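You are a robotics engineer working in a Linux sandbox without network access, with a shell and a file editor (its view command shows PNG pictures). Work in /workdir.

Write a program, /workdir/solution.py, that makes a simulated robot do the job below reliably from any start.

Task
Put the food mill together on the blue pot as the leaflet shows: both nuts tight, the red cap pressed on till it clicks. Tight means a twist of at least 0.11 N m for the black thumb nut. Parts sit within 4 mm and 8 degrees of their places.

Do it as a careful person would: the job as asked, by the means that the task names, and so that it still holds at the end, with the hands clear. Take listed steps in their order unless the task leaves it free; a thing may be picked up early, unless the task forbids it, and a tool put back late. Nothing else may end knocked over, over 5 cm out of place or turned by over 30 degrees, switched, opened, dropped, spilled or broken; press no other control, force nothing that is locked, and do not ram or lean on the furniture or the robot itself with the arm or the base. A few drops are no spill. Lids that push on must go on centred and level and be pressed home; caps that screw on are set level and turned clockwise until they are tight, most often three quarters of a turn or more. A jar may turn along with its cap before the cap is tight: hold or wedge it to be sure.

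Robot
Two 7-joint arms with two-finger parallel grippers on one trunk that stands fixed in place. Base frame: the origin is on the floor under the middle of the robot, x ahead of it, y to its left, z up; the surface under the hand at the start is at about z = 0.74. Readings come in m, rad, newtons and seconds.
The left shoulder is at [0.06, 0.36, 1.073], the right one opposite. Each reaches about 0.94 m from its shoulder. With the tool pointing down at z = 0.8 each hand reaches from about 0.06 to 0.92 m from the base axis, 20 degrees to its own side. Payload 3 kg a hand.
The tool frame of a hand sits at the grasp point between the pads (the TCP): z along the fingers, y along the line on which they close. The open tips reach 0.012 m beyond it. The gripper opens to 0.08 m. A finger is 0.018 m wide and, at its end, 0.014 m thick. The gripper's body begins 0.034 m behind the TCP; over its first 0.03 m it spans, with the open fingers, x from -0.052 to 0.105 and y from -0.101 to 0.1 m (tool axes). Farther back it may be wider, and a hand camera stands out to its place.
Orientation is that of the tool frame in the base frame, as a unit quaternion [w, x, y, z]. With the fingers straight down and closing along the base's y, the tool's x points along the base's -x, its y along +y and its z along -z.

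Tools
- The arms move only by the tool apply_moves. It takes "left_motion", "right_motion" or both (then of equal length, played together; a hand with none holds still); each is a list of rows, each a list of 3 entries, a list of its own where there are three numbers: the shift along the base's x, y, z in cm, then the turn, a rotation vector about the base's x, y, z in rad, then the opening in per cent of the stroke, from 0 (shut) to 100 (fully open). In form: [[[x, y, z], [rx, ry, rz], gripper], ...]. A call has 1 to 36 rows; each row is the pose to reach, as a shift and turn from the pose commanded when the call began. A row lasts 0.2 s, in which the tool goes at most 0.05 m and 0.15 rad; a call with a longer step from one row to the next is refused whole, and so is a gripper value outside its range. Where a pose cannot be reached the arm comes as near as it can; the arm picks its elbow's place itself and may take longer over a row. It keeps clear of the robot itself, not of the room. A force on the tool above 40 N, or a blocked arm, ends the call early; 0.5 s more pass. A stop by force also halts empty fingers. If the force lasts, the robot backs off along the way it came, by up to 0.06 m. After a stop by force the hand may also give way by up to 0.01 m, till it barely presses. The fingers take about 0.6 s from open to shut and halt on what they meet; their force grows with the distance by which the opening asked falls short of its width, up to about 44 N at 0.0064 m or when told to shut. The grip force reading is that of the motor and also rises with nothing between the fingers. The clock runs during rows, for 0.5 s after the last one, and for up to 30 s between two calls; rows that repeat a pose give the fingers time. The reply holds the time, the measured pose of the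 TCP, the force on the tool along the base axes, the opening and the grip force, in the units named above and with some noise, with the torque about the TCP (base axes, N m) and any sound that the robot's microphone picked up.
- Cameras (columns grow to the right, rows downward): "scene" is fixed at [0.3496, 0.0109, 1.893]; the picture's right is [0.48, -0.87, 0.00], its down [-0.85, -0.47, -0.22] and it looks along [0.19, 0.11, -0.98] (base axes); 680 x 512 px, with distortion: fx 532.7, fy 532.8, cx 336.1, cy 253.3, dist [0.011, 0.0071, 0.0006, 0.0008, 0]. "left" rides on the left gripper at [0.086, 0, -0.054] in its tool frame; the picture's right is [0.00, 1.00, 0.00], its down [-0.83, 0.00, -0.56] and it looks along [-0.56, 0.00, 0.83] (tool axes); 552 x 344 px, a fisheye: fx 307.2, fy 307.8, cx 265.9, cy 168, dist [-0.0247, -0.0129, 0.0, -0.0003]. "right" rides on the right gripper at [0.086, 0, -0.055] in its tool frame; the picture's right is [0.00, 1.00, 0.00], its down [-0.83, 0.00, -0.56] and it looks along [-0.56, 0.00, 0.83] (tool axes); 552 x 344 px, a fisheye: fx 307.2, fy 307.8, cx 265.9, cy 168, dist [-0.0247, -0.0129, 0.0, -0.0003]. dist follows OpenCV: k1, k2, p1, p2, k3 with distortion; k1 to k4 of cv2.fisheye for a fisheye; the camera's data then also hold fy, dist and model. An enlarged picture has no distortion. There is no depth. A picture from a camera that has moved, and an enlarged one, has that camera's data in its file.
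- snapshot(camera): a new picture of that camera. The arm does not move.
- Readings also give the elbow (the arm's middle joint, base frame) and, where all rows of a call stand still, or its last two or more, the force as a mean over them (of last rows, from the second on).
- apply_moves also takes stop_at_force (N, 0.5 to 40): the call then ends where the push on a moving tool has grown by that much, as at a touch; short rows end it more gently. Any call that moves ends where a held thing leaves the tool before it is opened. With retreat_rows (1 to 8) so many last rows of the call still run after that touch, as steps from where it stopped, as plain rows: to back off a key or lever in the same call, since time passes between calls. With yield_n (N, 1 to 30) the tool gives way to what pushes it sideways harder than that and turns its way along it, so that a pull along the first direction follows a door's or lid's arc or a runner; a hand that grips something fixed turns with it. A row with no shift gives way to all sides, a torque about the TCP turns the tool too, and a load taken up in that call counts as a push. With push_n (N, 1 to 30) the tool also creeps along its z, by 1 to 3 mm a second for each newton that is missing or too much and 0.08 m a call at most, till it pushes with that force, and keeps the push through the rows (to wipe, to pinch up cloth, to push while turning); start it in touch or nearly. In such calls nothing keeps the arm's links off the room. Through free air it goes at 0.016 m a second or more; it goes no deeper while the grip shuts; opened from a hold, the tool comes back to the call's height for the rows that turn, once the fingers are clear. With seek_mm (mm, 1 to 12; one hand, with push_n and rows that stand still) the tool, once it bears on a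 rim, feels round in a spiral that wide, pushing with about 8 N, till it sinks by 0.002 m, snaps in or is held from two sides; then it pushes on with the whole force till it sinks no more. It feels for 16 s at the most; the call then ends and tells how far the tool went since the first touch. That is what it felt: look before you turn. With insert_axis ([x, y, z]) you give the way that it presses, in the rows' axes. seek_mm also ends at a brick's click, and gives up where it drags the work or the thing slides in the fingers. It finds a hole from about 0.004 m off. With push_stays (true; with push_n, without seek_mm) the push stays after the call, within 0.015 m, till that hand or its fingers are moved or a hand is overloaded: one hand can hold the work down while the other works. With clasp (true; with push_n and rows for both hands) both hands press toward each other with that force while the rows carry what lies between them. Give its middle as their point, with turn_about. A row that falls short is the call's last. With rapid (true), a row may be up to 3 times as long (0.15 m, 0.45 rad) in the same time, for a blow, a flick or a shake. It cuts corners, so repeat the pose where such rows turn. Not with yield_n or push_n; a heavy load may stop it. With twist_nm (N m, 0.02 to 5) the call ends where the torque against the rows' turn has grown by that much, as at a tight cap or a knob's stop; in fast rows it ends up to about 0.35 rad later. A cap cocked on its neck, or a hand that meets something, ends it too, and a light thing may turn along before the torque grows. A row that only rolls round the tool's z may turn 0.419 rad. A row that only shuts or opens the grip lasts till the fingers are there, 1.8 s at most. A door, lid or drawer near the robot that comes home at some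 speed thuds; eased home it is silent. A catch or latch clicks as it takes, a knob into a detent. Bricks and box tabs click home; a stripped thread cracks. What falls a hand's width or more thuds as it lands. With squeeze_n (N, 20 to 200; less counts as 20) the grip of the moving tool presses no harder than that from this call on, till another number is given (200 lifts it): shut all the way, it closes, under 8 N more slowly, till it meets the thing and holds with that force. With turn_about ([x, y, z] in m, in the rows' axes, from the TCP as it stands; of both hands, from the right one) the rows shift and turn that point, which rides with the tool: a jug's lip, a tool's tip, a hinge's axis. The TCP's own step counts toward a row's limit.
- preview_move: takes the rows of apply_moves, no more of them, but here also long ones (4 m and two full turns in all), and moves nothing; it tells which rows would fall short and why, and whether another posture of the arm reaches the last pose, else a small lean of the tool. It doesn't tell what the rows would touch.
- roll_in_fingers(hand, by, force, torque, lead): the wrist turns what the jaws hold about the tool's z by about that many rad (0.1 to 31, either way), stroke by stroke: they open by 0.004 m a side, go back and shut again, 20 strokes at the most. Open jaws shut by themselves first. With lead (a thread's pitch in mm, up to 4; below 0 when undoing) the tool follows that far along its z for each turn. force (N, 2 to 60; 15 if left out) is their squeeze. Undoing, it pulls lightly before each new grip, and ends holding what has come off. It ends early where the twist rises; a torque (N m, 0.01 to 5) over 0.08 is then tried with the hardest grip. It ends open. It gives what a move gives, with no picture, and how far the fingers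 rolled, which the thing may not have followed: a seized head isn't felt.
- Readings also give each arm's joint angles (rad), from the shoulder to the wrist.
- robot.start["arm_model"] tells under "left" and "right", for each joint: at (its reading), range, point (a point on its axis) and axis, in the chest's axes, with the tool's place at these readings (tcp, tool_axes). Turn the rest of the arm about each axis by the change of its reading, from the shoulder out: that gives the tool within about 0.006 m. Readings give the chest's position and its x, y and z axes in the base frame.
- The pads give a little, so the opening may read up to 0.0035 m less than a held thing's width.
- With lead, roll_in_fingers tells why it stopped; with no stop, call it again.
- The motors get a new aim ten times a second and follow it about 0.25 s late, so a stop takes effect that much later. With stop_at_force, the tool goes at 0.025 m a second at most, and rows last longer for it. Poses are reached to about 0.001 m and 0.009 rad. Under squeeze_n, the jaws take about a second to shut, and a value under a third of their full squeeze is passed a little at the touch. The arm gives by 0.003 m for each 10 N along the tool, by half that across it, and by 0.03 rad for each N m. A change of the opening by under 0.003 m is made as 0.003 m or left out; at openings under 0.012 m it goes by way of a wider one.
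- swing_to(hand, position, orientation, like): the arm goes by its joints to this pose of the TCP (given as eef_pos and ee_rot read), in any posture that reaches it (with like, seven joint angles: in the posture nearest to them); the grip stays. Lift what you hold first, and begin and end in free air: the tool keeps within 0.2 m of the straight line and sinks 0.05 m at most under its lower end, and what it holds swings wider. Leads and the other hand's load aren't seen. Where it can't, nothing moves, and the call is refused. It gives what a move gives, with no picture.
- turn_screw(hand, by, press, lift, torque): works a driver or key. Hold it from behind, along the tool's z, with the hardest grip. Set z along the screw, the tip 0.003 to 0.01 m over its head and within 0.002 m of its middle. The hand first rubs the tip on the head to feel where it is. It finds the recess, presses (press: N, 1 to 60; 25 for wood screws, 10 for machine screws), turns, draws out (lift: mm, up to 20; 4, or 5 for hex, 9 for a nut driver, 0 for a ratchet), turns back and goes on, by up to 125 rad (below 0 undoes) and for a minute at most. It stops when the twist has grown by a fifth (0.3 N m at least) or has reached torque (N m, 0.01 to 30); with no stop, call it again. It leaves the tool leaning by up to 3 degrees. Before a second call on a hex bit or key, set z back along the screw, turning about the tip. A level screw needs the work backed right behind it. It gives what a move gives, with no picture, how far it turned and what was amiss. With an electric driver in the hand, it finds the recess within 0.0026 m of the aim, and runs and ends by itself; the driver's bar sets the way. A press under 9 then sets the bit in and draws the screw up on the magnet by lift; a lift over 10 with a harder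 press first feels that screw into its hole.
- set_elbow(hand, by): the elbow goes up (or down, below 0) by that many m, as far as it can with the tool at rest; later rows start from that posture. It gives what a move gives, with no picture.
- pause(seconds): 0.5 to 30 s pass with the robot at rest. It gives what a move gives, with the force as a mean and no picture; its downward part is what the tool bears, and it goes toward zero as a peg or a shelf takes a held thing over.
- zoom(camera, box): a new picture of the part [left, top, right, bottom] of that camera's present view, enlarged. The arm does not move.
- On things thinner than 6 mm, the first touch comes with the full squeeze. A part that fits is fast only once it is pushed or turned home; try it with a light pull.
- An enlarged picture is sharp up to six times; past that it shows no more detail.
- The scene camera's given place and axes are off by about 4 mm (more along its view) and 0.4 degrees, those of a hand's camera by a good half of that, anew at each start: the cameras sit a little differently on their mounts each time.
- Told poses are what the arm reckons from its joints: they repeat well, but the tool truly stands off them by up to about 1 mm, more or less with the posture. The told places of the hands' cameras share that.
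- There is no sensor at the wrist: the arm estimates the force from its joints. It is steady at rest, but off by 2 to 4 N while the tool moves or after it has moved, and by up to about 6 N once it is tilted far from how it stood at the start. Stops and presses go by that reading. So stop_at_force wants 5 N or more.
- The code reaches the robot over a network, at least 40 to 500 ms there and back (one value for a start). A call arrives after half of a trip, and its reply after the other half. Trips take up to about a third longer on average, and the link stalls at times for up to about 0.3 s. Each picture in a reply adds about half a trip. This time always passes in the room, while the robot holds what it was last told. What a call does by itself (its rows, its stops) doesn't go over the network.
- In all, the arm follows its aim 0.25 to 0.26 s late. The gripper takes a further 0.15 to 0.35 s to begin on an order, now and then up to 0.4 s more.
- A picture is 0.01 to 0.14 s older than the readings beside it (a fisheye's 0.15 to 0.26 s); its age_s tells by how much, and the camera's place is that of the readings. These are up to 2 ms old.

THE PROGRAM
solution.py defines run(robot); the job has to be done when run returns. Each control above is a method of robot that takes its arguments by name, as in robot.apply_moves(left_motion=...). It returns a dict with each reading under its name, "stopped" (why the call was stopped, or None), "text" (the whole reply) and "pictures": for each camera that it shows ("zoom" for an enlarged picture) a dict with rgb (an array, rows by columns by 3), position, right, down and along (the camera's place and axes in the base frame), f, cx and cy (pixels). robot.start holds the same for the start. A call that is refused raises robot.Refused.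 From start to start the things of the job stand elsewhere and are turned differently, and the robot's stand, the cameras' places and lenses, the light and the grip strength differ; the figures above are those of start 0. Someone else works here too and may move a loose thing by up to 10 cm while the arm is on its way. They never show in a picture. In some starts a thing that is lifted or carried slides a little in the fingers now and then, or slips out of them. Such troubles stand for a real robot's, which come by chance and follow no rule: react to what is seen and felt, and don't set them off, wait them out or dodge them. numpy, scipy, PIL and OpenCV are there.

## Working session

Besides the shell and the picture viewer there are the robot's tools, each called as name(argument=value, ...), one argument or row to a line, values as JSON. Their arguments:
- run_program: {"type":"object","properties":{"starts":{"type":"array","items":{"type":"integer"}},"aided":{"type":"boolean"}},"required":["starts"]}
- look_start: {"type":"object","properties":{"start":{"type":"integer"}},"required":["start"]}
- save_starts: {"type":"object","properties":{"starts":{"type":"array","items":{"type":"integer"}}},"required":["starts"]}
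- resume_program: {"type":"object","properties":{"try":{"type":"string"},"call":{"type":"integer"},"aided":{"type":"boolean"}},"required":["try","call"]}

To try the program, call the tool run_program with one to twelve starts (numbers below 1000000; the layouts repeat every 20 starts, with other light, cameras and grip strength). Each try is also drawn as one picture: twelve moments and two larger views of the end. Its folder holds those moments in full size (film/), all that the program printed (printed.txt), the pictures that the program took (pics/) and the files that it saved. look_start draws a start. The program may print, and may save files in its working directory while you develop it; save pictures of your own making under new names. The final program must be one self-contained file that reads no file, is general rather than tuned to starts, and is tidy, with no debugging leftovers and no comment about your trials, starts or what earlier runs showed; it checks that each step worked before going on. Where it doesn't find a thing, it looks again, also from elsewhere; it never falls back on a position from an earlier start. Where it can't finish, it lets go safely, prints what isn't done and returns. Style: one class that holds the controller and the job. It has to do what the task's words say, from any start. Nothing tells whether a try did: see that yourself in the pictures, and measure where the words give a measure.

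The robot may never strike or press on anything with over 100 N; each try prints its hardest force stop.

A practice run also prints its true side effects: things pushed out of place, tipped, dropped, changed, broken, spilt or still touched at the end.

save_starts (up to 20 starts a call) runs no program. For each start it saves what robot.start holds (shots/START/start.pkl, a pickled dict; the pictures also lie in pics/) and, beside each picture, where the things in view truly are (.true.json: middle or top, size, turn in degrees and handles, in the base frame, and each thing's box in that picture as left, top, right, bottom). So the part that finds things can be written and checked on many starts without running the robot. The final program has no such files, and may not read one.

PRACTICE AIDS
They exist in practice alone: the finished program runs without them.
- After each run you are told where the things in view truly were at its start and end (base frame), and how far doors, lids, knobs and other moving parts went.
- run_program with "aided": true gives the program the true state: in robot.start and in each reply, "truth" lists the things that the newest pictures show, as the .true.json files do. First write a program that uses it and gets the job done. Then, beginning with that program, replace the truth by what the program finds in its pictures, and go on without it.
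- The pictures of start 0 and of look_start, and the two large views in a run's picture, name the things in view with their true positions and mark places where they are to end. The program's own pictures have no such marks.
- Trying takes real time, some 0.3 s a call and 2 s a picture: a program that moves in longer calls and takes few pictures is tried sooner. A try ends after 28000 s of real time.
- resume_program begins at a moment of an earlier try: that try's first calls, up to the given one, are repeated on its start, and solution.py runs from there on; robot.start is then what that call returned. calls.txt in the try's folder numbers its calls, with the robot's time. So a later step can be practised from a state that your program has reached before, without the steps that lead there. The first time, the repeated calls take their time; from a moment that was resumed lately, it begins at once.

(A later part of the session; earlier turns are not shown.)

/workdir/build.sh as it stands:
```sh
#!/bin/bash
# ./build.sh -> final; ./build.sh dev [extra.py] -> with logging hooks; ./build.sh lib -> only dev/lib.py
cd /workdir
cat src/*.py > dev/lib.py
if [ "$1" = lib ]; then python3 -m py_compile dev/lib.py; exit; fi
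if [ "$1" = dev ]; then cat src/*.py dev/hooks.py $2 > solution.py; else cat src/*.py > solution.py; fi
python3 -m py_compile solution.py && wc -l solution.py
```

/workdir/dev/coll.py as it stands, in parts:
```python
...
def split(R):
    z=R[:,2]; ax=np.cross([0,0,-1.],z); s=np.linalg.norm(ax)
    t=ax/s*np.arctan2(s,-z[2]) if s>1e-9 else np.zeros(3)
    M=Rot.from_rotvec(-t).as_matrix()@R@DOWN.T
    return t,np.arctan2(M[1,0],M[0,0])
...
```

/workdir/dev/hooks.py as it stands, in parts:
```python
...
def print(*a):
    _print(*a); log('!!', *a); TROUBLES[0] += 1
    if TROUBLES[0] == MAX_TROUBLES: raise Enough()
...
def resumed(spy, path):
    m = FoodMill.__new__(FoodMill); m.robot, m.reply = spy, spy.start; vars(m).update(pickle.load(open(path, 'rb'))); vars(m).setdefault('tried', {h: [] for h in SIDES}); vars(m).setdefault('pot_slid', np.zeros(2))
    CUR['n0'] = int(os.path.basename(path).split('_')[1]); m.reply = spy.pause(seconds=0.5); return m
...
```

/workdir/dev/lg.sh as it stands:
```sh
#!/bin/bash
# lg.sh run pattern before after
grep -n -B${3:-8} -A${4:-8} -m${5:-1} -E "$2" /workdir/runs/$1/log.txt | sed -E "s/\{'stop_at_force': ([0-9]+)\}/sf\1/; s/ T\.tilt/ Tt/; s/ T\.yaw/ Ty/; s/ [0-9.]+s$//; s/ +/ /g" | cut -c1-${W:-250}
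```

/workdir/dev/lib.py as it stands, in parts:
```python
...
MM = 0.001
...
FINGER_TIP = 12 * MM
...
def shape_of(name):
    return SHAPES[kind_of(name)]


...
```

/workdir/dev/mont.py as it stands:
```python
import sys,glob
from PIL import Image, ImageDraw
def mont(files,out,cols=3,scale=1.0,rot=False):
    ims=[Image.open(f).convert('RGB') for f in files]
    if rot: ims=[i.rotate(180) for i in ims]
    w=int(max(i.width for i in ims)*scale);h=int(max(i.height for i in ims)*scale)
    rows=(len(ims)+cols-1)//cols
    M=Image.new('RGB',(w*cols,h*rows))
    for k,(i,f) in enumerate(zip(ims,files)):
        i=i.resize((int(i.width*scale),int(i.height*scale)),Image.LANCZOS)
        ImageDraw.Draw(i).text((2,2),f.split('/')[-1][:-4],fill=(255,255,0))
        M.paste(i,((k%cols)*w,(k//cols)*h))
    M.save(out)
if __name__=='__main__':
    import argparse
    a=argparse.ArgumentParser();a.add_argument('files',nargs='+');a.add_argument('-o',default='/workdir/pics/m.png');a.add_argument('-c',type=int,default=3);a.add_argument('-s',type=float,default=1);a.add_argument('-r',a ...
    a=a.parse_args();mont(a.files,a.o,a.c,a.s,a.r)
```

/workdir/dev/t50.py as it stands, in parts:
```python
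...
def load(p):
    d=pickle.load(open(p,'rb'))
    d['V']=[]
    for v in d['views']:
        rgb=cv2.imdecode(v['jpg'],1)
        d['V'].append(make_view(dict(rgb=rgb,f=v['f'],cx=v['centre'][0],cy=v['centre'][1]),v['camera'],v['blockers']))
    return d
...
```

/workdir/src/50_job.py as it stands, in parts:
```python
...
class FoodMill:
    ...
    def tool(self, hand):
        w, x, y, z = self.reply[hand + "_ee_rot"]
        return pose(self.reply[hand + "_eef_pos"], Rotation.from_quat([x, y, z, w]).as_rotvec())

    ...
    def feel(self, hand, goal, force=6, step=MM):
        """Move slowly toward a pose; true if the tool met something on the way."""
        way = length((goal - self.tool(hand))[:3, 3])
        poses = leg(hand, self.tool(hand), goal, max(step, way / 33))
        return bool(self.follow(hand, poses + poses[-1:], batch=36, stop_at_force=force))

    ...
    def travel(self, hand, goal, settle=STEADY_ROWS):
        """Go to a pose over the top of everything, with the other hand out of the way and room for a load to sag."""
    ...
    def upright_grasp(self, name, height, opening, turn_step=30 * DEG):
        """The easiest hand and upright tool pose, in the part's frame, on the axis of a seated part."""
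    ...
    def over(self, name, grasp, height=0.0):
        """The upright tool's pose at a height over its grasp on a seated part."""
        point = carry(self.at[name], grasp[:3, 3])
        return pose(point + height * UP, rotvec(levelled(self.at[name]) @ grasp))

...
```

```bash
cd /workdir && cat > dev/t59.py <<'E'
import pickle,glob,numpy as np,re
for run in sorted(glob.glob('/workdir/runs/0[23][0356]_start*')):
    f=sorted(glob.glob(run+'/fit*_cap.pkl'))
    if not f: continue
    L=open(run+'/log.txt').read()
    if 'press_cap' not in L: continue
    d=pickle.load(open(f[-1],'rb'))
    if not d['truth']: continue
    T=d['truth'][0]
    P=[pickle.load(open(p,'rb')) for p in sorted(glob.glob(run+'/fit*_paddle.pkl'))[-1:]][0]['truth']
    seg=L[L.rindex('press_cap'):]
    taps=re.findall(r"#\d+ t=\S+ [lr] \[.*? (\S+)\] w .*?stop_at_force': (\d+)\}(.*)",seg)
    print(run[-11:],T['centre'],T['tilt'],P and np.round((np.array(T['centre'])-P[0]['centre'])*1000),[(z,f,'snap' in r) for z,f,r in taps])
E
python3 dev/t59.py; ls runs/037_start101/pics | tail -4
```

```text
/023_start0 [0.602, 0.144, 0.891] 1 [-1.  1. 40.] [('912.8', '14', True)]
023_start11 [0.752, 0.261, 0.891] 1 [ 1. -1. 40.] [('912.5', '14', True)]
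/023_start2 [0.563, 0.064, 0.891] 1 [ 0. -1. 41.] [('912.3', '14', True)]
/023_start3 [0.596, 0.044, 0.891] 1 [ 0.  1. 41.] [('913.1', '14', True)]
/023_start5 [0.675, 0.264, 0.892] 1 [ 0. -1. 42.] [('913.1', '14', True)]
/023_start7 [0.524, 0.163, 0.891] 1 [ 0.  1. 40.] [('912.7', '14', True)]
/023_start8 [0.629, 0.223, 0.892] 2 [ 1.  0. 42.] []
026_start13 [0.662, 0.221, 0.892] 2 [ 1. -1. 41.] []
026_start15 [0.669, 0.114, 0.892] 2 [-1.  1. 41.] [('912.8', '14', True)]
026_start16 [0.56, 0.237, 0.893] 1 [ 1.  0. 42.] [('913.9', '14', True)]
026_start17 [0.663, 0.102, 0.893] 2 [ 1. -1. 42.] [('914.2', '14', True)]
026_start18 [0.691, 0.088, 0.891] 1 [ 0.  1. 41.] [('911.9', '14', True)]
026_start19 [0.649, 0.099, 0.893] 1 [ 1. -1. 42.] [('914.9', '14', False)]
026_start26 [0.567, 0.159, 0.893] 1 [ 1.  0. 42.] [('913.9', '14', False)]
026_start31 [0.752, 0.263, 0.893] 1 [ 1.  0. 42.] [('914.4', '14', False)]
026_start34 [0.585, 0.185, 0.892] 2 [ 1. -1. 41.] [('912.9', '14', True)]
/026_start4 [0.615, 0.183, 0.892] 2 [ 1. -1. 41.] [('913.1', '14', True)]
/026_start8 [0.628, 0.222, 0.891] 1 [ 1. -1. 40.] [('912.8', '14', True)]
/026_start9 [0.666, 0.233, 0.891] 1 [ 1.  0. 40.] [('913.1', '14', True)]
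030_start60 [0.6, 0.142, 0.891] 1 [-1.  0. 41.] [('913.6', '14', True)]
030_start61 [0.646, 0.17, 0.892] 2 [ 1. -1. 41.] [('913.2', '14', True)]
030_start62 [0.563, 0.066, 0.891] 1 [ 0.  0. 41.] []
030_start63 [0.595, 0.044, 0.891] 0 [ 0.  0. 41.] []
030_start65 [0.674, 0.266, 0.891] 1 [ 0.  0. 40.] [('912.3', '14', True)]
030_start66 [0.567, 0.158, 0.893] 2 [ 2.  0. 42.] [('913.9', '14', True)]
030_start67 [0.524, 0.164, 0.891] 1 [ 0.  0. 41.] [('912.7', '14', True)]
030_start70 [0.603, 0.1, 0.891] 1 [ 0.  0. 40.] [('912.9', '14', True)]
030_start72 [0.576, 0.252, 0.891] 1 [ 1.  0. 41.] [('913.3', '14', True)]
030_start74 [0.586, 0.185, 0.891] 1 [ 1.  0. 40.] [('913.8', '14', True)]
030_start77 [0.663, 0.103, 0.891] 1 [ 0.  0. 40.] []
033_start80 [0.591, 0.119, 0.891] 1 [ 1.  0. 40.] [('912.8', '14', True)]
033_start82 [0.557, 0.036, 0.891] 1 [ 1.  0. 40.] [('912.4', '14', True)]
033_start84 [0.579, 0.191, 0.892] 2 [ 1. -1. 41.] [('913.3', '14', True)]
033_start87 [0.518, 0.128, 0.892] 2 [ 2.  0. 41.] [('912.7', '14', True)]
033_start88 [0.638, 0.249, 0.891] 1 [ 0.  0. 40.] [('912.3', '14', True)]
033_start89 [0.631, 0.214, 0.892] 1 [ 1.  0. 41.] [('912.9', '14', True)]
033_start90 [0.608, 0.109, 0.892] 2 [ 0. -1. 41.] [('912.9', '14', True)]
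033_start96 [0.533, 0.195, 0.892] 1 [-1.  1. 41.] [('912.7', '14', True)]
035_start81 [0.659, 0.147, 0.891] 1 [ 1.  0. 41.] [('913.2', '14', True)]
035_start86 [0.555, 0.132, 0.891] 1 [ 0.  0. 41.] [('912.7', '14', True)]
035_start93 [0.665, 0.256, 0.892] 2 [ 1. -1. 41.] [('913.3', '14', True)]
035_start94 [0.591, 0.151, 0.893] 1 [ 1.  0. 43.] [('913.7', '14', True)]
035_start96 [0.532, 0.217, 0.891] 1 [ 0.  0. 41.] [('913.1', '14', True)]
472_zoom.json
472_zoom.png
474_zoom.json
474_zoom.png
```

```bash
cd /workdir && ls runs/035_start94/state_*press*; grep -A14 "^press_cap" runs/035_start94/log.txt | cut -c1-260; grep -B7 "^press_cap" runs/035_start94/log.txt | cut -c1-200; python3 dev/mont.py runs/037_start101/pics/474_zoom.png runs/037_start101/pics/472_zoom.png $(ls runs/037_start143/pics/*zoom.png | tail -2) -c 4 -s 0.6
```

```text
runs/035_start94/state_465_press_cap.pkl
press_cap #465 t=1235.0 cpu=80 cap
    #468 t=1248.8 l [591.2 151.1 913.7] w 0.0 F [-1.0, 0.8, 0.8] M [-0.02, -0.24, -0.19] {'stop_at_force': 14} heard: snap | STOP stopped in row 15 (left hand): the force on the tool changed by as much as was a | HEARD 'snap'
  fit134 #473 cap q=1.00 at [590.5 150.7 883.7] moved [-0.1  0.3  0.6] tilt 1.4 yaw 15.0 err [-0.3 -0.4 -0.3] T.tilt 1 T.yaw 108.0 0.2s
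  fit135 #475 cap q=0.98 at [590.5 150.7 883.7] moved [0. 0. 0.] tilt 1.4 yaw 15.0 err [-0.3 -0.4 -0.3] T.tilt 1 T.yaw 108.0 0.2s
!! end t=1262.2 calls=476 cpu=81 real=1333
  fit130 #452 cap q=0.60 at [590.9 149.8 908.2] moved [ 0.1 -0.3  0.2] tilt 0.1 yaw 15.0 err [-0.1 -1.2  0.2] T.tilt 0 T.yaw 108.0 0.1s
  fit131 #452 cap q=0.63 at [590.9 151.6 907.3] moved [ 0.   1.5 -0.7] tilt 5.3 yaw 15.0 err [ 0.  -0.2 -0.8] T.tilt 0 T.yaw 108.0 0.1s
  fit132 #454 paddle q=0.74 at [589.7 150.  807.7] moved [-0.2  0.1  0. ] tilt 0.7 yaw 53.6 err [ 0.2 -1.1  0.7] T.tilt 1 T.yaw 53.0 0.9s
insert #454 t=1211.2 cpu=79 0.262 0.0007
    #459 t=1225.7 r [591.  152.4 900.1] w 0.0188 F [-0.9, -0.8, -1.1] M [0.2, 0.01, -0.02] {'stop_at_force': 6} 
release #459 t=1225.7 cpu=79
  fit133 #465 cap q=0.91 at [590.7 150.4 883.1] moved [-0.3  0.7 -2.6] tilt 0.9 yaw 15.0 err [-0.2 -0.6 -0.9] T.tilt 1 T.yaw 108.0 0.3s
press_cap #465 t=1235.0 cpu=80 cap
```

View /workdir/pics/m.png

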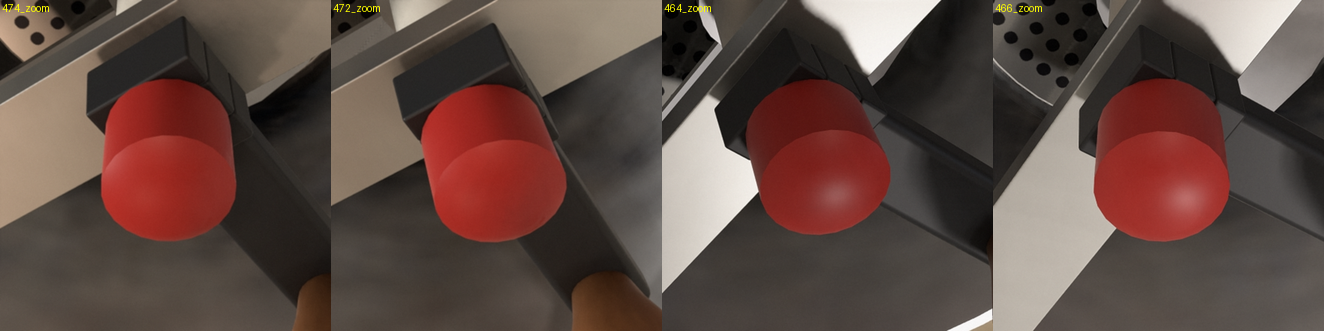

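```bash
cd /workdir && cat > /tmp/x.py <<'E'
def dev_main(spy):
    m = resumed(spy, '/workdir/runs/035_start94/state_465_press_cap.pkl'); name = 'cap'
    def T():
        spy.snapshot(camera='scene'); spy.snapshot(camera='left')
        print({t['name'].split()[-1]: (t['centre'], t['tilt']) for t in spy.truth if t['name'].split()[-1] in ('cap', 'crank', 'paddle')})
    T()
    hand, grasp = m.upright_grasp(name, shape_of(name).height + FINGER_TIP, 0)
    m.openings[hand] = 0
    for force in (14, 22, 30):
        m.travel(hand, m.over(name, grasp, 8 * MM))
        m.feel(hand, m.over(name, grasp, -15 * MM), force)
        print(force, m.clicked, m.tool(hand)[2, 3]); m.travel(hand, m.over(name, grasp, 30 * MM)); T()
E
./build.sh dev /tmp/x.py
```

```text
1647 solution.py
```

resume_program(
  try="035_start94",
  call=465,
  aided=true,
)

```text
start 94: the program ran to its end; ended at 1276 s after 19 calls; force stops 0; side effects: none; picture: runs/038_start94/film.png
truly, at the start (base frame, m): blue enamel pot middle [0.584, 0.187, 0.78], turned 166.0 degrees; mill hopper middle [0.575, 0.472, 0.788], turned 33.0 degrees; sieve disc middle [0.673, -0.085, 0.757], turned -120.0 degrees; mill paddle middle [0.354, -0.172, 0.787], turned 30.0 degrees; spacer sleeve middle [0.811, -0.04, 0.754], turned -35.0 degrees; cross bar middle [0.381, 0.493, 0.751], turned -76.0 degrees; mill crank middle [0.484, -0.091, 0.771], turned -70.0 degrees; black thumb nut middle [0.452, 0.3, 0.748], turned 119.0 degrees; black thumb nut middle [0.358, 0.132, 0.748], turned 24.0 degrees; red spindle cap middle [0.456, -0.191, 0.757], turned 93.0 degrees; paddle board middle [0.53, -0.075, 0.752], turned -90.0 degrees; hopper board middle [0.536, 0.507, 0.744], turned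 -89.0 degrees
truly, at the end (base frame, m): blue enamel pot middle [0.589, 0.153, 0.78], turned 166.0 degrees; mill hopper middle [0.59, 0.152, 0.841], turned 53.0 degrees; sieve disc middle [0.59, 0.151, 0.812], turned -101.0 degrees; mill paddle middle [0.59, 0.151, 0.85], turned 53.0 degrees; spacer sleeve middle [0.59, 0.15, 0.845], turned 8.0 degrees; cross bar middle [0.59, 0.151, 0.864], turned -127.0 degrees; mill crank middle [0.615, 0.132, 0.891], turned -37.0 degrees; black thumb nut middle [0.648, 0.23, 0.876], turned 92.0 degrees; black thumb nut middle [0.531, 0.073, 0.876], turned 0.0 degrees; red spindle cap middle [0.591, 0.15, 0.891], turned 107.0 degrees; paddle board middle [0.53, -0.075, 0.752], turned -90.0 degrees; food mill leaflet middle [0.91, 0.264, 0.873], turned -105.0 degrees; hopper board middle [0.536, 0.507, 0.744], turned -89.0 degrees
{'paddle': ([0.59, 0.151, 0.85], 1), 'crank': ([0.615, 0.132, 0.89], 5), 'cap': ([0.591, 0.151, 0.893], 1)}
14 True 0.9128
{'paddle': ([0.59, 0.151, 0.85], 1), 'crank': ([0.615, 0.132, 0.891], 4), 'cap': ([0.591, 0.15, 0.891], 1)}
22 True 0.9125
{'paddle': ([0.59, 0.151, 0.85], 1), 'crank': ([0.615, 0.132, 0.891], 4), 'cap': ([0.591, 0.15, 0.891], 1)}
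30 True 0.9125
{'paddle': ([0.59, 0.151, 0.85], 1), 'crank': ([0.615, 0.132, 0.891], 4), 'cap': ([0.591, 0.15, 0.891], 1)}
end t=1275.2 calls=19 cpu=2 real=33
```

resume_program(
  try="035_start94",
  call=469,
  aided=true,
)

```text
start 94: the program ran to its end; ended at 1283 s after 18 calls; force stops 0; side effects: none; picture: runs/039_start94/film.png
truly, at the start (base frame, m): blue enamel pot middle [0.584, 0.187, 0.78], turned 166.0 degrees; mill hopper middle [0.575, 0.472, 0.788], turned 33.0 degrees; sieve disc middle [0.673, -0.085, 0.757], turned -120.0 degrees; mill paddle middle [0.354, -0.172, 0.787], turned 30.0 degrees; spacer sleeve middle [0.811, -0.04, 0.754], turned -35.0 degrees; cross bar middle [0.381, 0.493, 0.751], turned -76.0 degrees; mill crank middle [0.484, -0.091, 0.771], turned -70.0 degrees; black thumb nut middle [0.452, 0.3, 0.748], turned 119.0 degrees; black thumb nut middle [0.358, 0.132, 0.748], turned 24.0 degrees; red spindle cap middle [0.456, -0.191, 0.757], turned 93.0 degrees; paddle board middle [0.53, -0.075, 0.752], turned -90.0 degrees; hopper board middle [0.536, 0.507, 0.744], turned -89.0 degrees
truly, at the end (base frame, m): blue enamel pot middle [0.589, 0.153, 0.78], turned 166.0 degrees; mill hopper middle [0.59, 0.152, 0.841], turned 53.0 degrees; sieve disc middle [0.59, 0.151, 0.812], turned -101.0 degrees; mill paddle middle [0.59, 0.151, 0.85], turned 53.0 degrees; spacer sleeve middle [0.59, 0.15, 0.845], turned 8.0 degrees; cross bar middle [0.59, 0.151, 0.864], turned -127.0 degrees; mill crank middle [0.615, 0.132, 0.89], turned -37.0 degrees; black thumb nut middle [0.648, 0.23, 0.876], turned 92.0 degrees; black thumb nut middle [0.531, 0.073, 0.876], turned 0.0 degrees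; red spindle cap middle [0.591, 0.15, 0.893], turned 107.0 degrees; paddle board middle [0.53, -0.075, 0.752], turned -90.0 degrees; food mill leaflet middle [0.91, 0.264, 0.873], turned -105.0 degrees; hopper board middle [0.536, 0.507, 0.744], turned -89.0 degrees
{'paddle': ([0.59, 0.151, 0.85], 1), 'crank': ([0.615, 0.132, 0.89], 5), 'cap': ([0.591, 0.151, 0.893], 1)}
14 False 0.9139
{'paddle': ([0.59, 0.151, 0.85], 1), 'crank': ([0.615, 0.132, 0.89], 5), 'cap': ([0.591, 0.151, 0.893], 1)}
22 False 0.9137
{'paddle': ([0.59, 0.151, 0.85], 1), 'crank': ([0.615, 0.132, 0.89], 5), 'cap': ([0.591, 0.15, 0.893], 1)}
30 False 0.9136
{'paddle': ([0.59, 0.151, 0.85], 1), 'crank': ([0.615, 0.132, 0.89], 5), 'cap': ([0.591, 0.15, 0.893], 1)}
end t=1281.6 calls=18 cpu=1 real=29
```

```bash
cd /workdir && cat > dev/t60.py <<'E'
import pickle,glob,numpy as np,re
for run in sorted(glob.glob('/workdir/runs/0[23][0356]_start*'))[7:]:
    L=open(run+'/log.txt').read()
    if 'press_cap' not in L: continue
    a,b=L[:L.rindex('press_cap')],L[L.rindex('press_cap'):]
    pat=r"cap q=\S+ at \[([^\]]*)\].*?err \[([^\]]*)\] T.tilt (\d+)"
    pre,post=re.findall(pat,a)[-1:],re.findall(pat,b)[-1:]
    if not pre or not post: continue
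    z=lambda e:round(float(e[0].split()[2])-float(e[1].split()[2]),1)
    ins=re.findall(r"#\d+ t=\S+ [lr] \[.*? (\S+)\] w .*?stop_at_force': 6\}(.{0,12})",a)[-1]
    ck=re.findall(r"crank q=.*?err \[[^\]]*\] T.tilt (\d+)",a)[-1:]
    print(run[-11:],z(pre[0]),z(post[0]),'ins',ins,'crank',ck,'snap early' if 'snap' in a else '',re.findall(r"t=\S+ ([lr]) .*stop_at_force': 14",b), glob.glob(run+'/state_*press*')[0].split('_')[-3])
E
python3 dev/t60.py
```

```text
/023_start7 884.0 882.0 ins ('899.1', ' ') crank ['6']  ['r'] 423
/023_start8 884.0 883.0 ins ('898.6', ' ') crank ['5']  ['l'] 464
026_start13 884.0 883.0 ins ('899.6', ' ') crank ['6']  ['l'] 470
026_start15 884.0 883.0 ins ('897.7', ' ') crank ['6']  ['l'] 477
026_start16 884.0 884.0 ins ('899.5', ' ') crank ['6']  ['l'] 473
026_start17 884.0 884.0 ins ('899.9', ' ') crank ['6']  ['l'] 389
026_start18 884.0 882.0 ins ('898.8', ' ') crank ['5']  ['l'] 417
026_start19 884.0 884.0 ins ('899.5', ' ') crank ['6'] snap early ['r'] 452
026_start26 884.0 884.0 ins ('899.5', ' ') crank ['6'] snap early ['l'] 446
026_start31 884.0 884.0 ins ('900.4', ' ') crank ['6'] snap early ['l'] 572
026_start34 884.0 883.0 ins ('899.1', ' STOP stoppe') crank ['6']  ['l'] 397
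/026_start4 884.0 883.0 ins ('898.7', ' STOP stoppe') crank ['6']  ['l'] 413
/026_start8 884.0 882.0 ins ('898.9', ' ') crank ['5']  ['l'] 478
/026_start9 884.0 882.0 ins ('899.8', ' ') crank ['6']  ['l'] 455
030_start60 884.0 882.0 ins ('900.2', ' ') crank ['5']  ['r'] 418
030_start61 884.1 883.0 ins ('901.6', ' ') crank ['6']  ['l'] 488
030_start62 884.0 882.0 ins ('899.4', ' ') crank ['5']  ['l'] 396
030_start63 884.0 882.0 ins ('899.1', ' ') crank ['5']  ['r'] 413
030_start65 884.0 882.0 ins ('899.3', ' ') crank ['6']  ['l'] 486
030_start66 884.0 884.0 ins ('900.4', ' ') crank ['6']  ['l'] 496
030_start67 884.0 882.0 ins ('899.3', ' ') crank ['5']  ['r'] 452
030_start70 884.0 882.0 ins ('899.9', ' ') crank ['6']  ['r'] 400
030_start72 884.0 882.0 ins ('900.9', ' ') crank ['5']  ['l'] 475
030_start74 884.0 882.0 ins ('901.5', ' ') crank ['6']  ['l'] 415
030_start77 884.0 882.0 ins ('900.4', ' ') crank ['6']  ['l'] 447
033_start80 884.0 882.1 ins ('900.1', ' ') crank ['6']  ['l'] 515
033_start82 884.0 882.0 ins ('899.9', ' ') crank ['6']  ['l'] 504
033_start84 884.0 883.0 ins ('903.6', ' ') crank ['6']  ['l'] 491
033_start87 884.0 883.0 ins ('898.9', ' ') crank ['6']  ['r'] 614
033_start88 884.1 882.0 ins ('899.2', ' ') crank ['5']  ['l'] 727
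033_start89 884.0 883.0 ins ('900.7', ' ') crank ['6']  ['l'] 641
033_start90 884.0 883.0 ins ('899.5', ' ') crank ['6']  ['r'] 550
033_start96 884.0 883.0 ins ('902.1', ' ') crank ['5']  ['r'] 709
035_start81 884.0 882.0 ins ('900.8', ' ') crank ['5']  ['l'] 493
035_start86 884.0 882.0 ins ('900.7', ' ') crank ['5']  ['l'] 569
035_start93 884.0 883.0 ins ('900.6', ' ') crank ['6']  ['l'] 478
035_start94 884.0 884.0 ins ('900.1', ' ') crank ['5']  ['l'] 465
035_start96 884.0 882.0 ins ('899.9', ' ') crank ['5']  ['l'] 487
```

```bash
cd /workdir && for r in 026_start19 026_start26 026_start31; do W=230 dev/lg.sh $r "HEARD" 3 1; done
```

```text
304-insert #441 t=1040.8 cpu=98 1.047 0.0007
305- #446 t=1052.2 r [648.3 102.3 899.5] w 0.0189 F [1.8, 0.3, -0.7] M [0.1, 0.33, -0.13] sf6 
306-release #446 t=1052.2 cpu=98
307: #447 t=1053.6 r [648.4 102.3 898.5] w 0.0549 F [0.3, -0.1, -1.1] M [0.09, 0.16, -0.07] heard: snap | HEARD 'snap'
308- fit192 #452 cap q=0.80 at [648.7 99.6 884.3] moved [-0. -0.4 -0.2] tilt 2.4 yaw 60.0 err [ 0.1 -0.3 0.3] Tt 2 Ty -87.0
293-insert #435 t=1022.1 cpu=88 0.785 0.0007
294- #440 t=1032.8 r [566.4 161.7 899.5] w 0.0192 F [-1.8, 1.4, 3.0] M [-0.28, -0.1, 0.07] sf6 
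295-release #440 t=1032.8 cpu=88
296: #441 t=1034.1 r [566.4 160.8 898.6] w 0.0552 F [-1.7, 1.1, 1.0] M [-0.21, -0.16, 0.01] heard: snap | HEARD 'snap'
297- fit172 #446 cap q=0.92 at [566.6 158.5 884.3] moved [ 0.3 -0.8 0.2] tilt 1.2 yaw 44.7 err [-0.2 -0.5 0.3] Tt 2 Ty 95.0
374-insert #546 t=1149.2 cpu=116 0.0 0.0007
375- #551 t=1158.8 l [752.4 261.3 900.4] w 0.0189 F [-1.9, 1.3, 5.6] M [0.18, -0.18, 0.22] sf6 
376-release #551 t=1158.8 cpu=116
377: #552 t=1160.0 l [752.3 261.4 898.8] w 0.055 F [-1.4, 1.6, 2.9] M [0.12, -0.18, 0.18] heard: snap | HEARD 'snap'
378- fit226 #557 cap q=0.64 at [751.1 261.6 883.3] moved [-0.2 -1.7 -1.3] tilt 4.5 yaw -0.2 err [-0.2 -1.5 -0.7] Tt 1 Ty -158.0
```

```bash
cd /workdir && ./build.sh && cmp solution.py old/solution_037.py && echo SAME && wc -l solution.py && python3 -c "import ast;t=ast.parse(open('solution.py').read());print([ (type(n).__name__, getattr(n,'name',None)) for n in t.body if isinstance(n,(ast.ClassDef,ast.FunctionDef))])" && grep -nE "open\(|pickle|imwrite|imread|np\.(load|save)|truth|debug|DEV" solution.py
```

```text
1556 solution.py
SAME
1556 solution.py
[('FunctionDef', 'pose'), ('FunctionDef', 'shift'), ('FunctionDef', 'spin'), ('FunctionDef', 'pitch'), ('FunctionDef', 'inverse'), ('FunctionDef', 'carry'), ('FunctionDef', 'rotvec'), ('FunctionDef', 'wrap'), ('FunctionDef', 'length'), ('FunctionDef', 'tilt_of'), ('FunctionDef', 'swing_and_yaw'), ('FunctionDef', 'yaw_of'), ('FunctionDef', 'levelled'), ('FunctionDef', 'apart'), ('FunctionDef', 'curve'), ('FunctionDef', 'line'), ('FunctionDef', 'circle'), ('FunctionDef', 'wall'), ('FunctionDef', 'rectangle'), ('FunctionDef', 'twofold'), ('FunctionDef', 'ring'), ('FunctionDef', 'box'), ('FunctionDef', 'blades'), ('FunctionDef', 'gap'), ('FunctionDef', 'skin'), ('FunctionDef',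 'shape'), ('FunctionDef', 'blade_edges'), ('FunctionDef', 'knurl'), ('FunctionDef', 'finger_shape'), ('FunctionDef', 'finger_solids'), ('FunctionDef', 'told_camera'), ('FunctionDef', 'make_view'), ('FunctionDef', 'fisheye_pixels'), ('FunctionDef', 'edge_field'), ('FunctionDef', 'project'), ('FunctionDef', 'visible'), ('FunctionDef', 'moved'), ('FunctionDef', 'agreement'), ('FunctionDef', 'search'), ('FunctionDef', 'nearest_edges'), ('FunctionDef', 'polish'), ('FunctionDef', 'fit'), ('FunctionDef', 'looks_like'), ('FunctionDef', 'table_map'), ('FunctionDef', 'plane'), ('FunctionDef', 'peaks'), ('FunctionDef', 'rest_poses'), ('FunctionDef', 'outline_matches'), ('FunctionDef', 'tint_matches'), ('FunctionDef', 'free_spots'), ('FunctionDef', 'azimuth'), ('FunctionDef', 'easy_yaw'), ('FunctionDef', 'tool_angles'), ('FunctionDef', 'wrist_of'), ('FunctionDef', 'stretch_of'), ('FunctionDef', 'strain'), ('FunctionDef', 'leg'), ('FunctionDef', 'detour'), ('FunctionDef', 'through'), ('FunctionDef', 'at_height'), ('FunctionDef', 'step'), ('FunctionDef', 'kind_of'), ('FunctionDef', 'shape_of'), ('FunctionDef', 'spread_of'), ('FunctionDef', 'ways_to_hold'), ('FunctionDef', 'handicap'), ('FunctionDef', 'slip_searches'), ('FunctionDef', 'release_tilt'), ('ClassDef', 'FoodMill'), ('FunctionDef', 'run')]
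```

```bash
cd /workdir && sed -n 1,80p solution.py && echo ... && tail -n 120 solution.py && ls
```

```text
"""Put the food mill together on the blue pot, in the order of the leaflet.

Every part is found by fitting a wire model of it to the edges in the hand
cameras' pictures: on the table, again in the fingers, and once more in its
place. Poses are 4 x 4 matrices in the base frame; lengths are in metres.
"""
from types import SimpleNamespace

import cv2
import numpy as np
from scipy.spatial.transform import Rotation

MM = 0.001
DEG = np.pi / 180
UP = np.array([0.0, 0.0, 1.0])
TOOL_DOWN = np.diag([-1.0, 1.0, -1.0, 1.0])


# ---------------------------------------------------------------- geometry

def pose(position=(0, 0, 0), turn=(0, 0, 0)):
    """The pose at a position, turned by a rotation vector."""
    matrix = np.eye(4)
    matrix[:3, :3] = Rotation.from_rotvec(turn).as_matrix()
    matrix[:3, 3] = position
    return matrix


def shift(x=0.0, y=0.0, z=0.0):
    return pose((x, y, z))


def spin(angle):
    return pose(turn=(0, 0, angle))


def pitch(angle):
    return pose(turn=(0, angle, 0))


def inverse(matrix):
    return np.linalg.inv(matrix)


def carry(matrix, points):
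    return np.asarray(points) @ matrix[:3, :3].T + matrix[:3, 3]


def rotvec(matrix):
    return Rotation.from_matrix(matrix[:3, :3]).as_rotvec()


def wrap(angle, period=2 * np.pi):
    return (angle + period / 2) % period - period / 2


def length(vector):
    return np.linalg.norm(vector, axis=-1)


def tilt_of(matrix):
    return np.arccos(np.clip(matrix[2, 2], -1, 1))


def swing_and_yaw(matrix):
    """Split an orientation into a turn about the vertical and the lean that follows it."""
    axis = np.cross(UP, matrix[:3, 2])
    lean = axis / max(length(axis), 1e-9) * tilt_of(matrix)
    level = pose(turn=-lean) @ matrix
    return lean, np.arctan2(level[1, 0], level[0, 0])


def yaw_of(matrix):
    return swing_and_yaw(matrix)[1]


def levelled(matrix):
    return pose(matrix[:3, 3], (0, 0, yaw_of(matrix)))


...
        self.pot_slid += felt
        self.note_mill_moved(shift(*felt))
        expected = self.at["pot"]
        self.let_go("hopper", hand)
        self.find_mill()
        self.pot_slid += (self.at["pot"] - expected)[:2, 3]

    def centre_paddle(self):
        """The bar only passes the paddle's shoulder if that is in the middle; take it there by its square."""
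        hand, grasp = self.upright_grasp("paddle", 76 * MM, 0.03, 90 * DEG)
        self.openings[hand] = 0.05
        self.look_around(hand, ("hopper", "paddle"), lambda side: self.over("paddle", grasp, PICK_GAP))
        if length(self.eccentricity(self.at["paddle"])) > 0.5 * MM:
            self.close_on("paddle", hand, self.over("paddle", grasp), 6.6 * MM)
            self.drag_to_middle(hand, self.at["paddle"])
            self.let_go("paddle", hand)

    def tighten(self, name):
        """Screw a nut down until the torque no longer turns it, and see that it bears on the bar."""
        spec = STEPS[name]
        hand, grasp = self.upright_grasp(name, spec.grip, spec.width + FINGER_PLAY)
        self.openings[hand] = 0.06
        self.look_around(hand, [name], lambda side: self.over(name, grasp, 28 * MM))
        self.close_on(name, hand, self.over(name, grasp), spec.width)
        twists = 0
        for _ in range(6):
            self.reply = self.robot.roll_in_fingers(hand=hand, by=20, force=15, torque=NUT_TORQUE, lead=1)
            stopped = self.reply["stopped"] or ""
            twists = twists + 1 if "torque asked" in stopped else 0
            if twists == 2 or (stopped and not twists):
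                break
        self.let_go(name, hand)
        self.find_mill()
        if twists < 2:
            raise RuntimeError(f"{name} isn't tight yet")
        self.at[name] = at_height(self.at[name], self.seat(name)[2, 3])
        self.look_around(hand, [name], lambda side: self.over(name, grasp, 28 * MM))
        if not self.sits(name, 2 * MM):
            raise RuntimeError(f"{name} doesn't bear on the bar")

    def press_cap(self, name):
        """Press the cap down with the shut finger tips, harder each time, until it clicks."""
        hand, grasp = self.upright_grasp(name, shape_of(name).height + FINGER_TIP, 0)
        self.openings[hand] = 0
        for force in CAP_FORCES:
            self.travel(hand, self.over(name, grasp, 8 * MM))
            self.feel(hand, self.over(name, grasp, -15 * MM), force)
            if self.clicked:
                break
        self.travel(hand, self.over(name, grasp, PICK_GAP), settle=0)
        self.openings[hand] = 0.06
        self.look_around(hand, [name], lambda side: self.over(name, grasp, PICK_GAP))
        if not self.sits(name, (3.7 if self.clicked else 1) * MM):
            raise RuntimeError("the cap hasn't clicked home")

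    def free_hands(self):
        """Put a load on a free spot, or else back where it was, and open the fingers."""
        load = self.load
        if load and self.width(load.hand) > STEPS[load.name].width / 2:
            foot = np.r_[load.origin[:2, 3], carry(load.origin, shape_of(load.name).cloud)[:, 2].min()]
            rests = (shift(*np.r_[spot, TABLE] - foot) @ load.origin
                     for _, spot in self.resting_spots(load.name, load.origin))
            self.set_down(next((rest for rest in rests if self.has_room(load.hand, rest @ inverse(load.pose), load)),
                               load.origin))
        elif load:
            fell = self.tool(load.hand) @ load.pose
            seat = self.seat(load.name, yaw_of(fell))
            self.load, self.at[load.name] = None, seat if apart(fell, seat) < 0.08 else load.origin
        for hand in SIDES:
            if self.openings[hand] == 0:
                self.set_opening(hand, self.width(hand) + 30 * MM)

    def recover(self):
        self.free_hands()
        self.find_mill()

    def do_step(self, name):
        """Find the pot, or fit a part and make it fast."""
        if name == "pot":
            self.survey()
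            self.locate(name)
            self.seated.append(name)
            return
        self.install(name)
        if kind_of(name) == "nut":
            self.tighten(name)
        if name == "cap":
            self.press_cap(name)

    def persist(self, name):
        """Try a step until it has worked; false if it never does."""
        for attempt in range(8):
            try:
                if attempt:
                    self.recover()
                self.do_step(name)
                return True
            except (RuntimeError, self.robot.Refused) as trouble:
                print(f"{name}: {trouble}")
        return False

    def withdraw(self):
        """Put down whatever is still held, and take both hands away."""
        for action in (self.free_hands, lambda: self.park("left"), lambda: self.park("right")):
            try:
                action()
            except (RuntimeError, self.robot.Refused) as trouble:
                print(f"taking the hands away: {trouble}")

    def assemble(self):
        """Do the steps in their order, as far as they can be done."""
        steps = ["pot", *STEPS]
        while steps and self.persist(steps[0]):
            steps.pop(0)
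        self.withdraw()
        print("not done: " + ", ".join(steps) if steps else "the food mill is together")


def run(robot):
    FoodMill(robot).assemble()
__pycache__
build.sh
dev
log.txt
old
pics
runs
shots
solution.py
src
start0
summ.py
```

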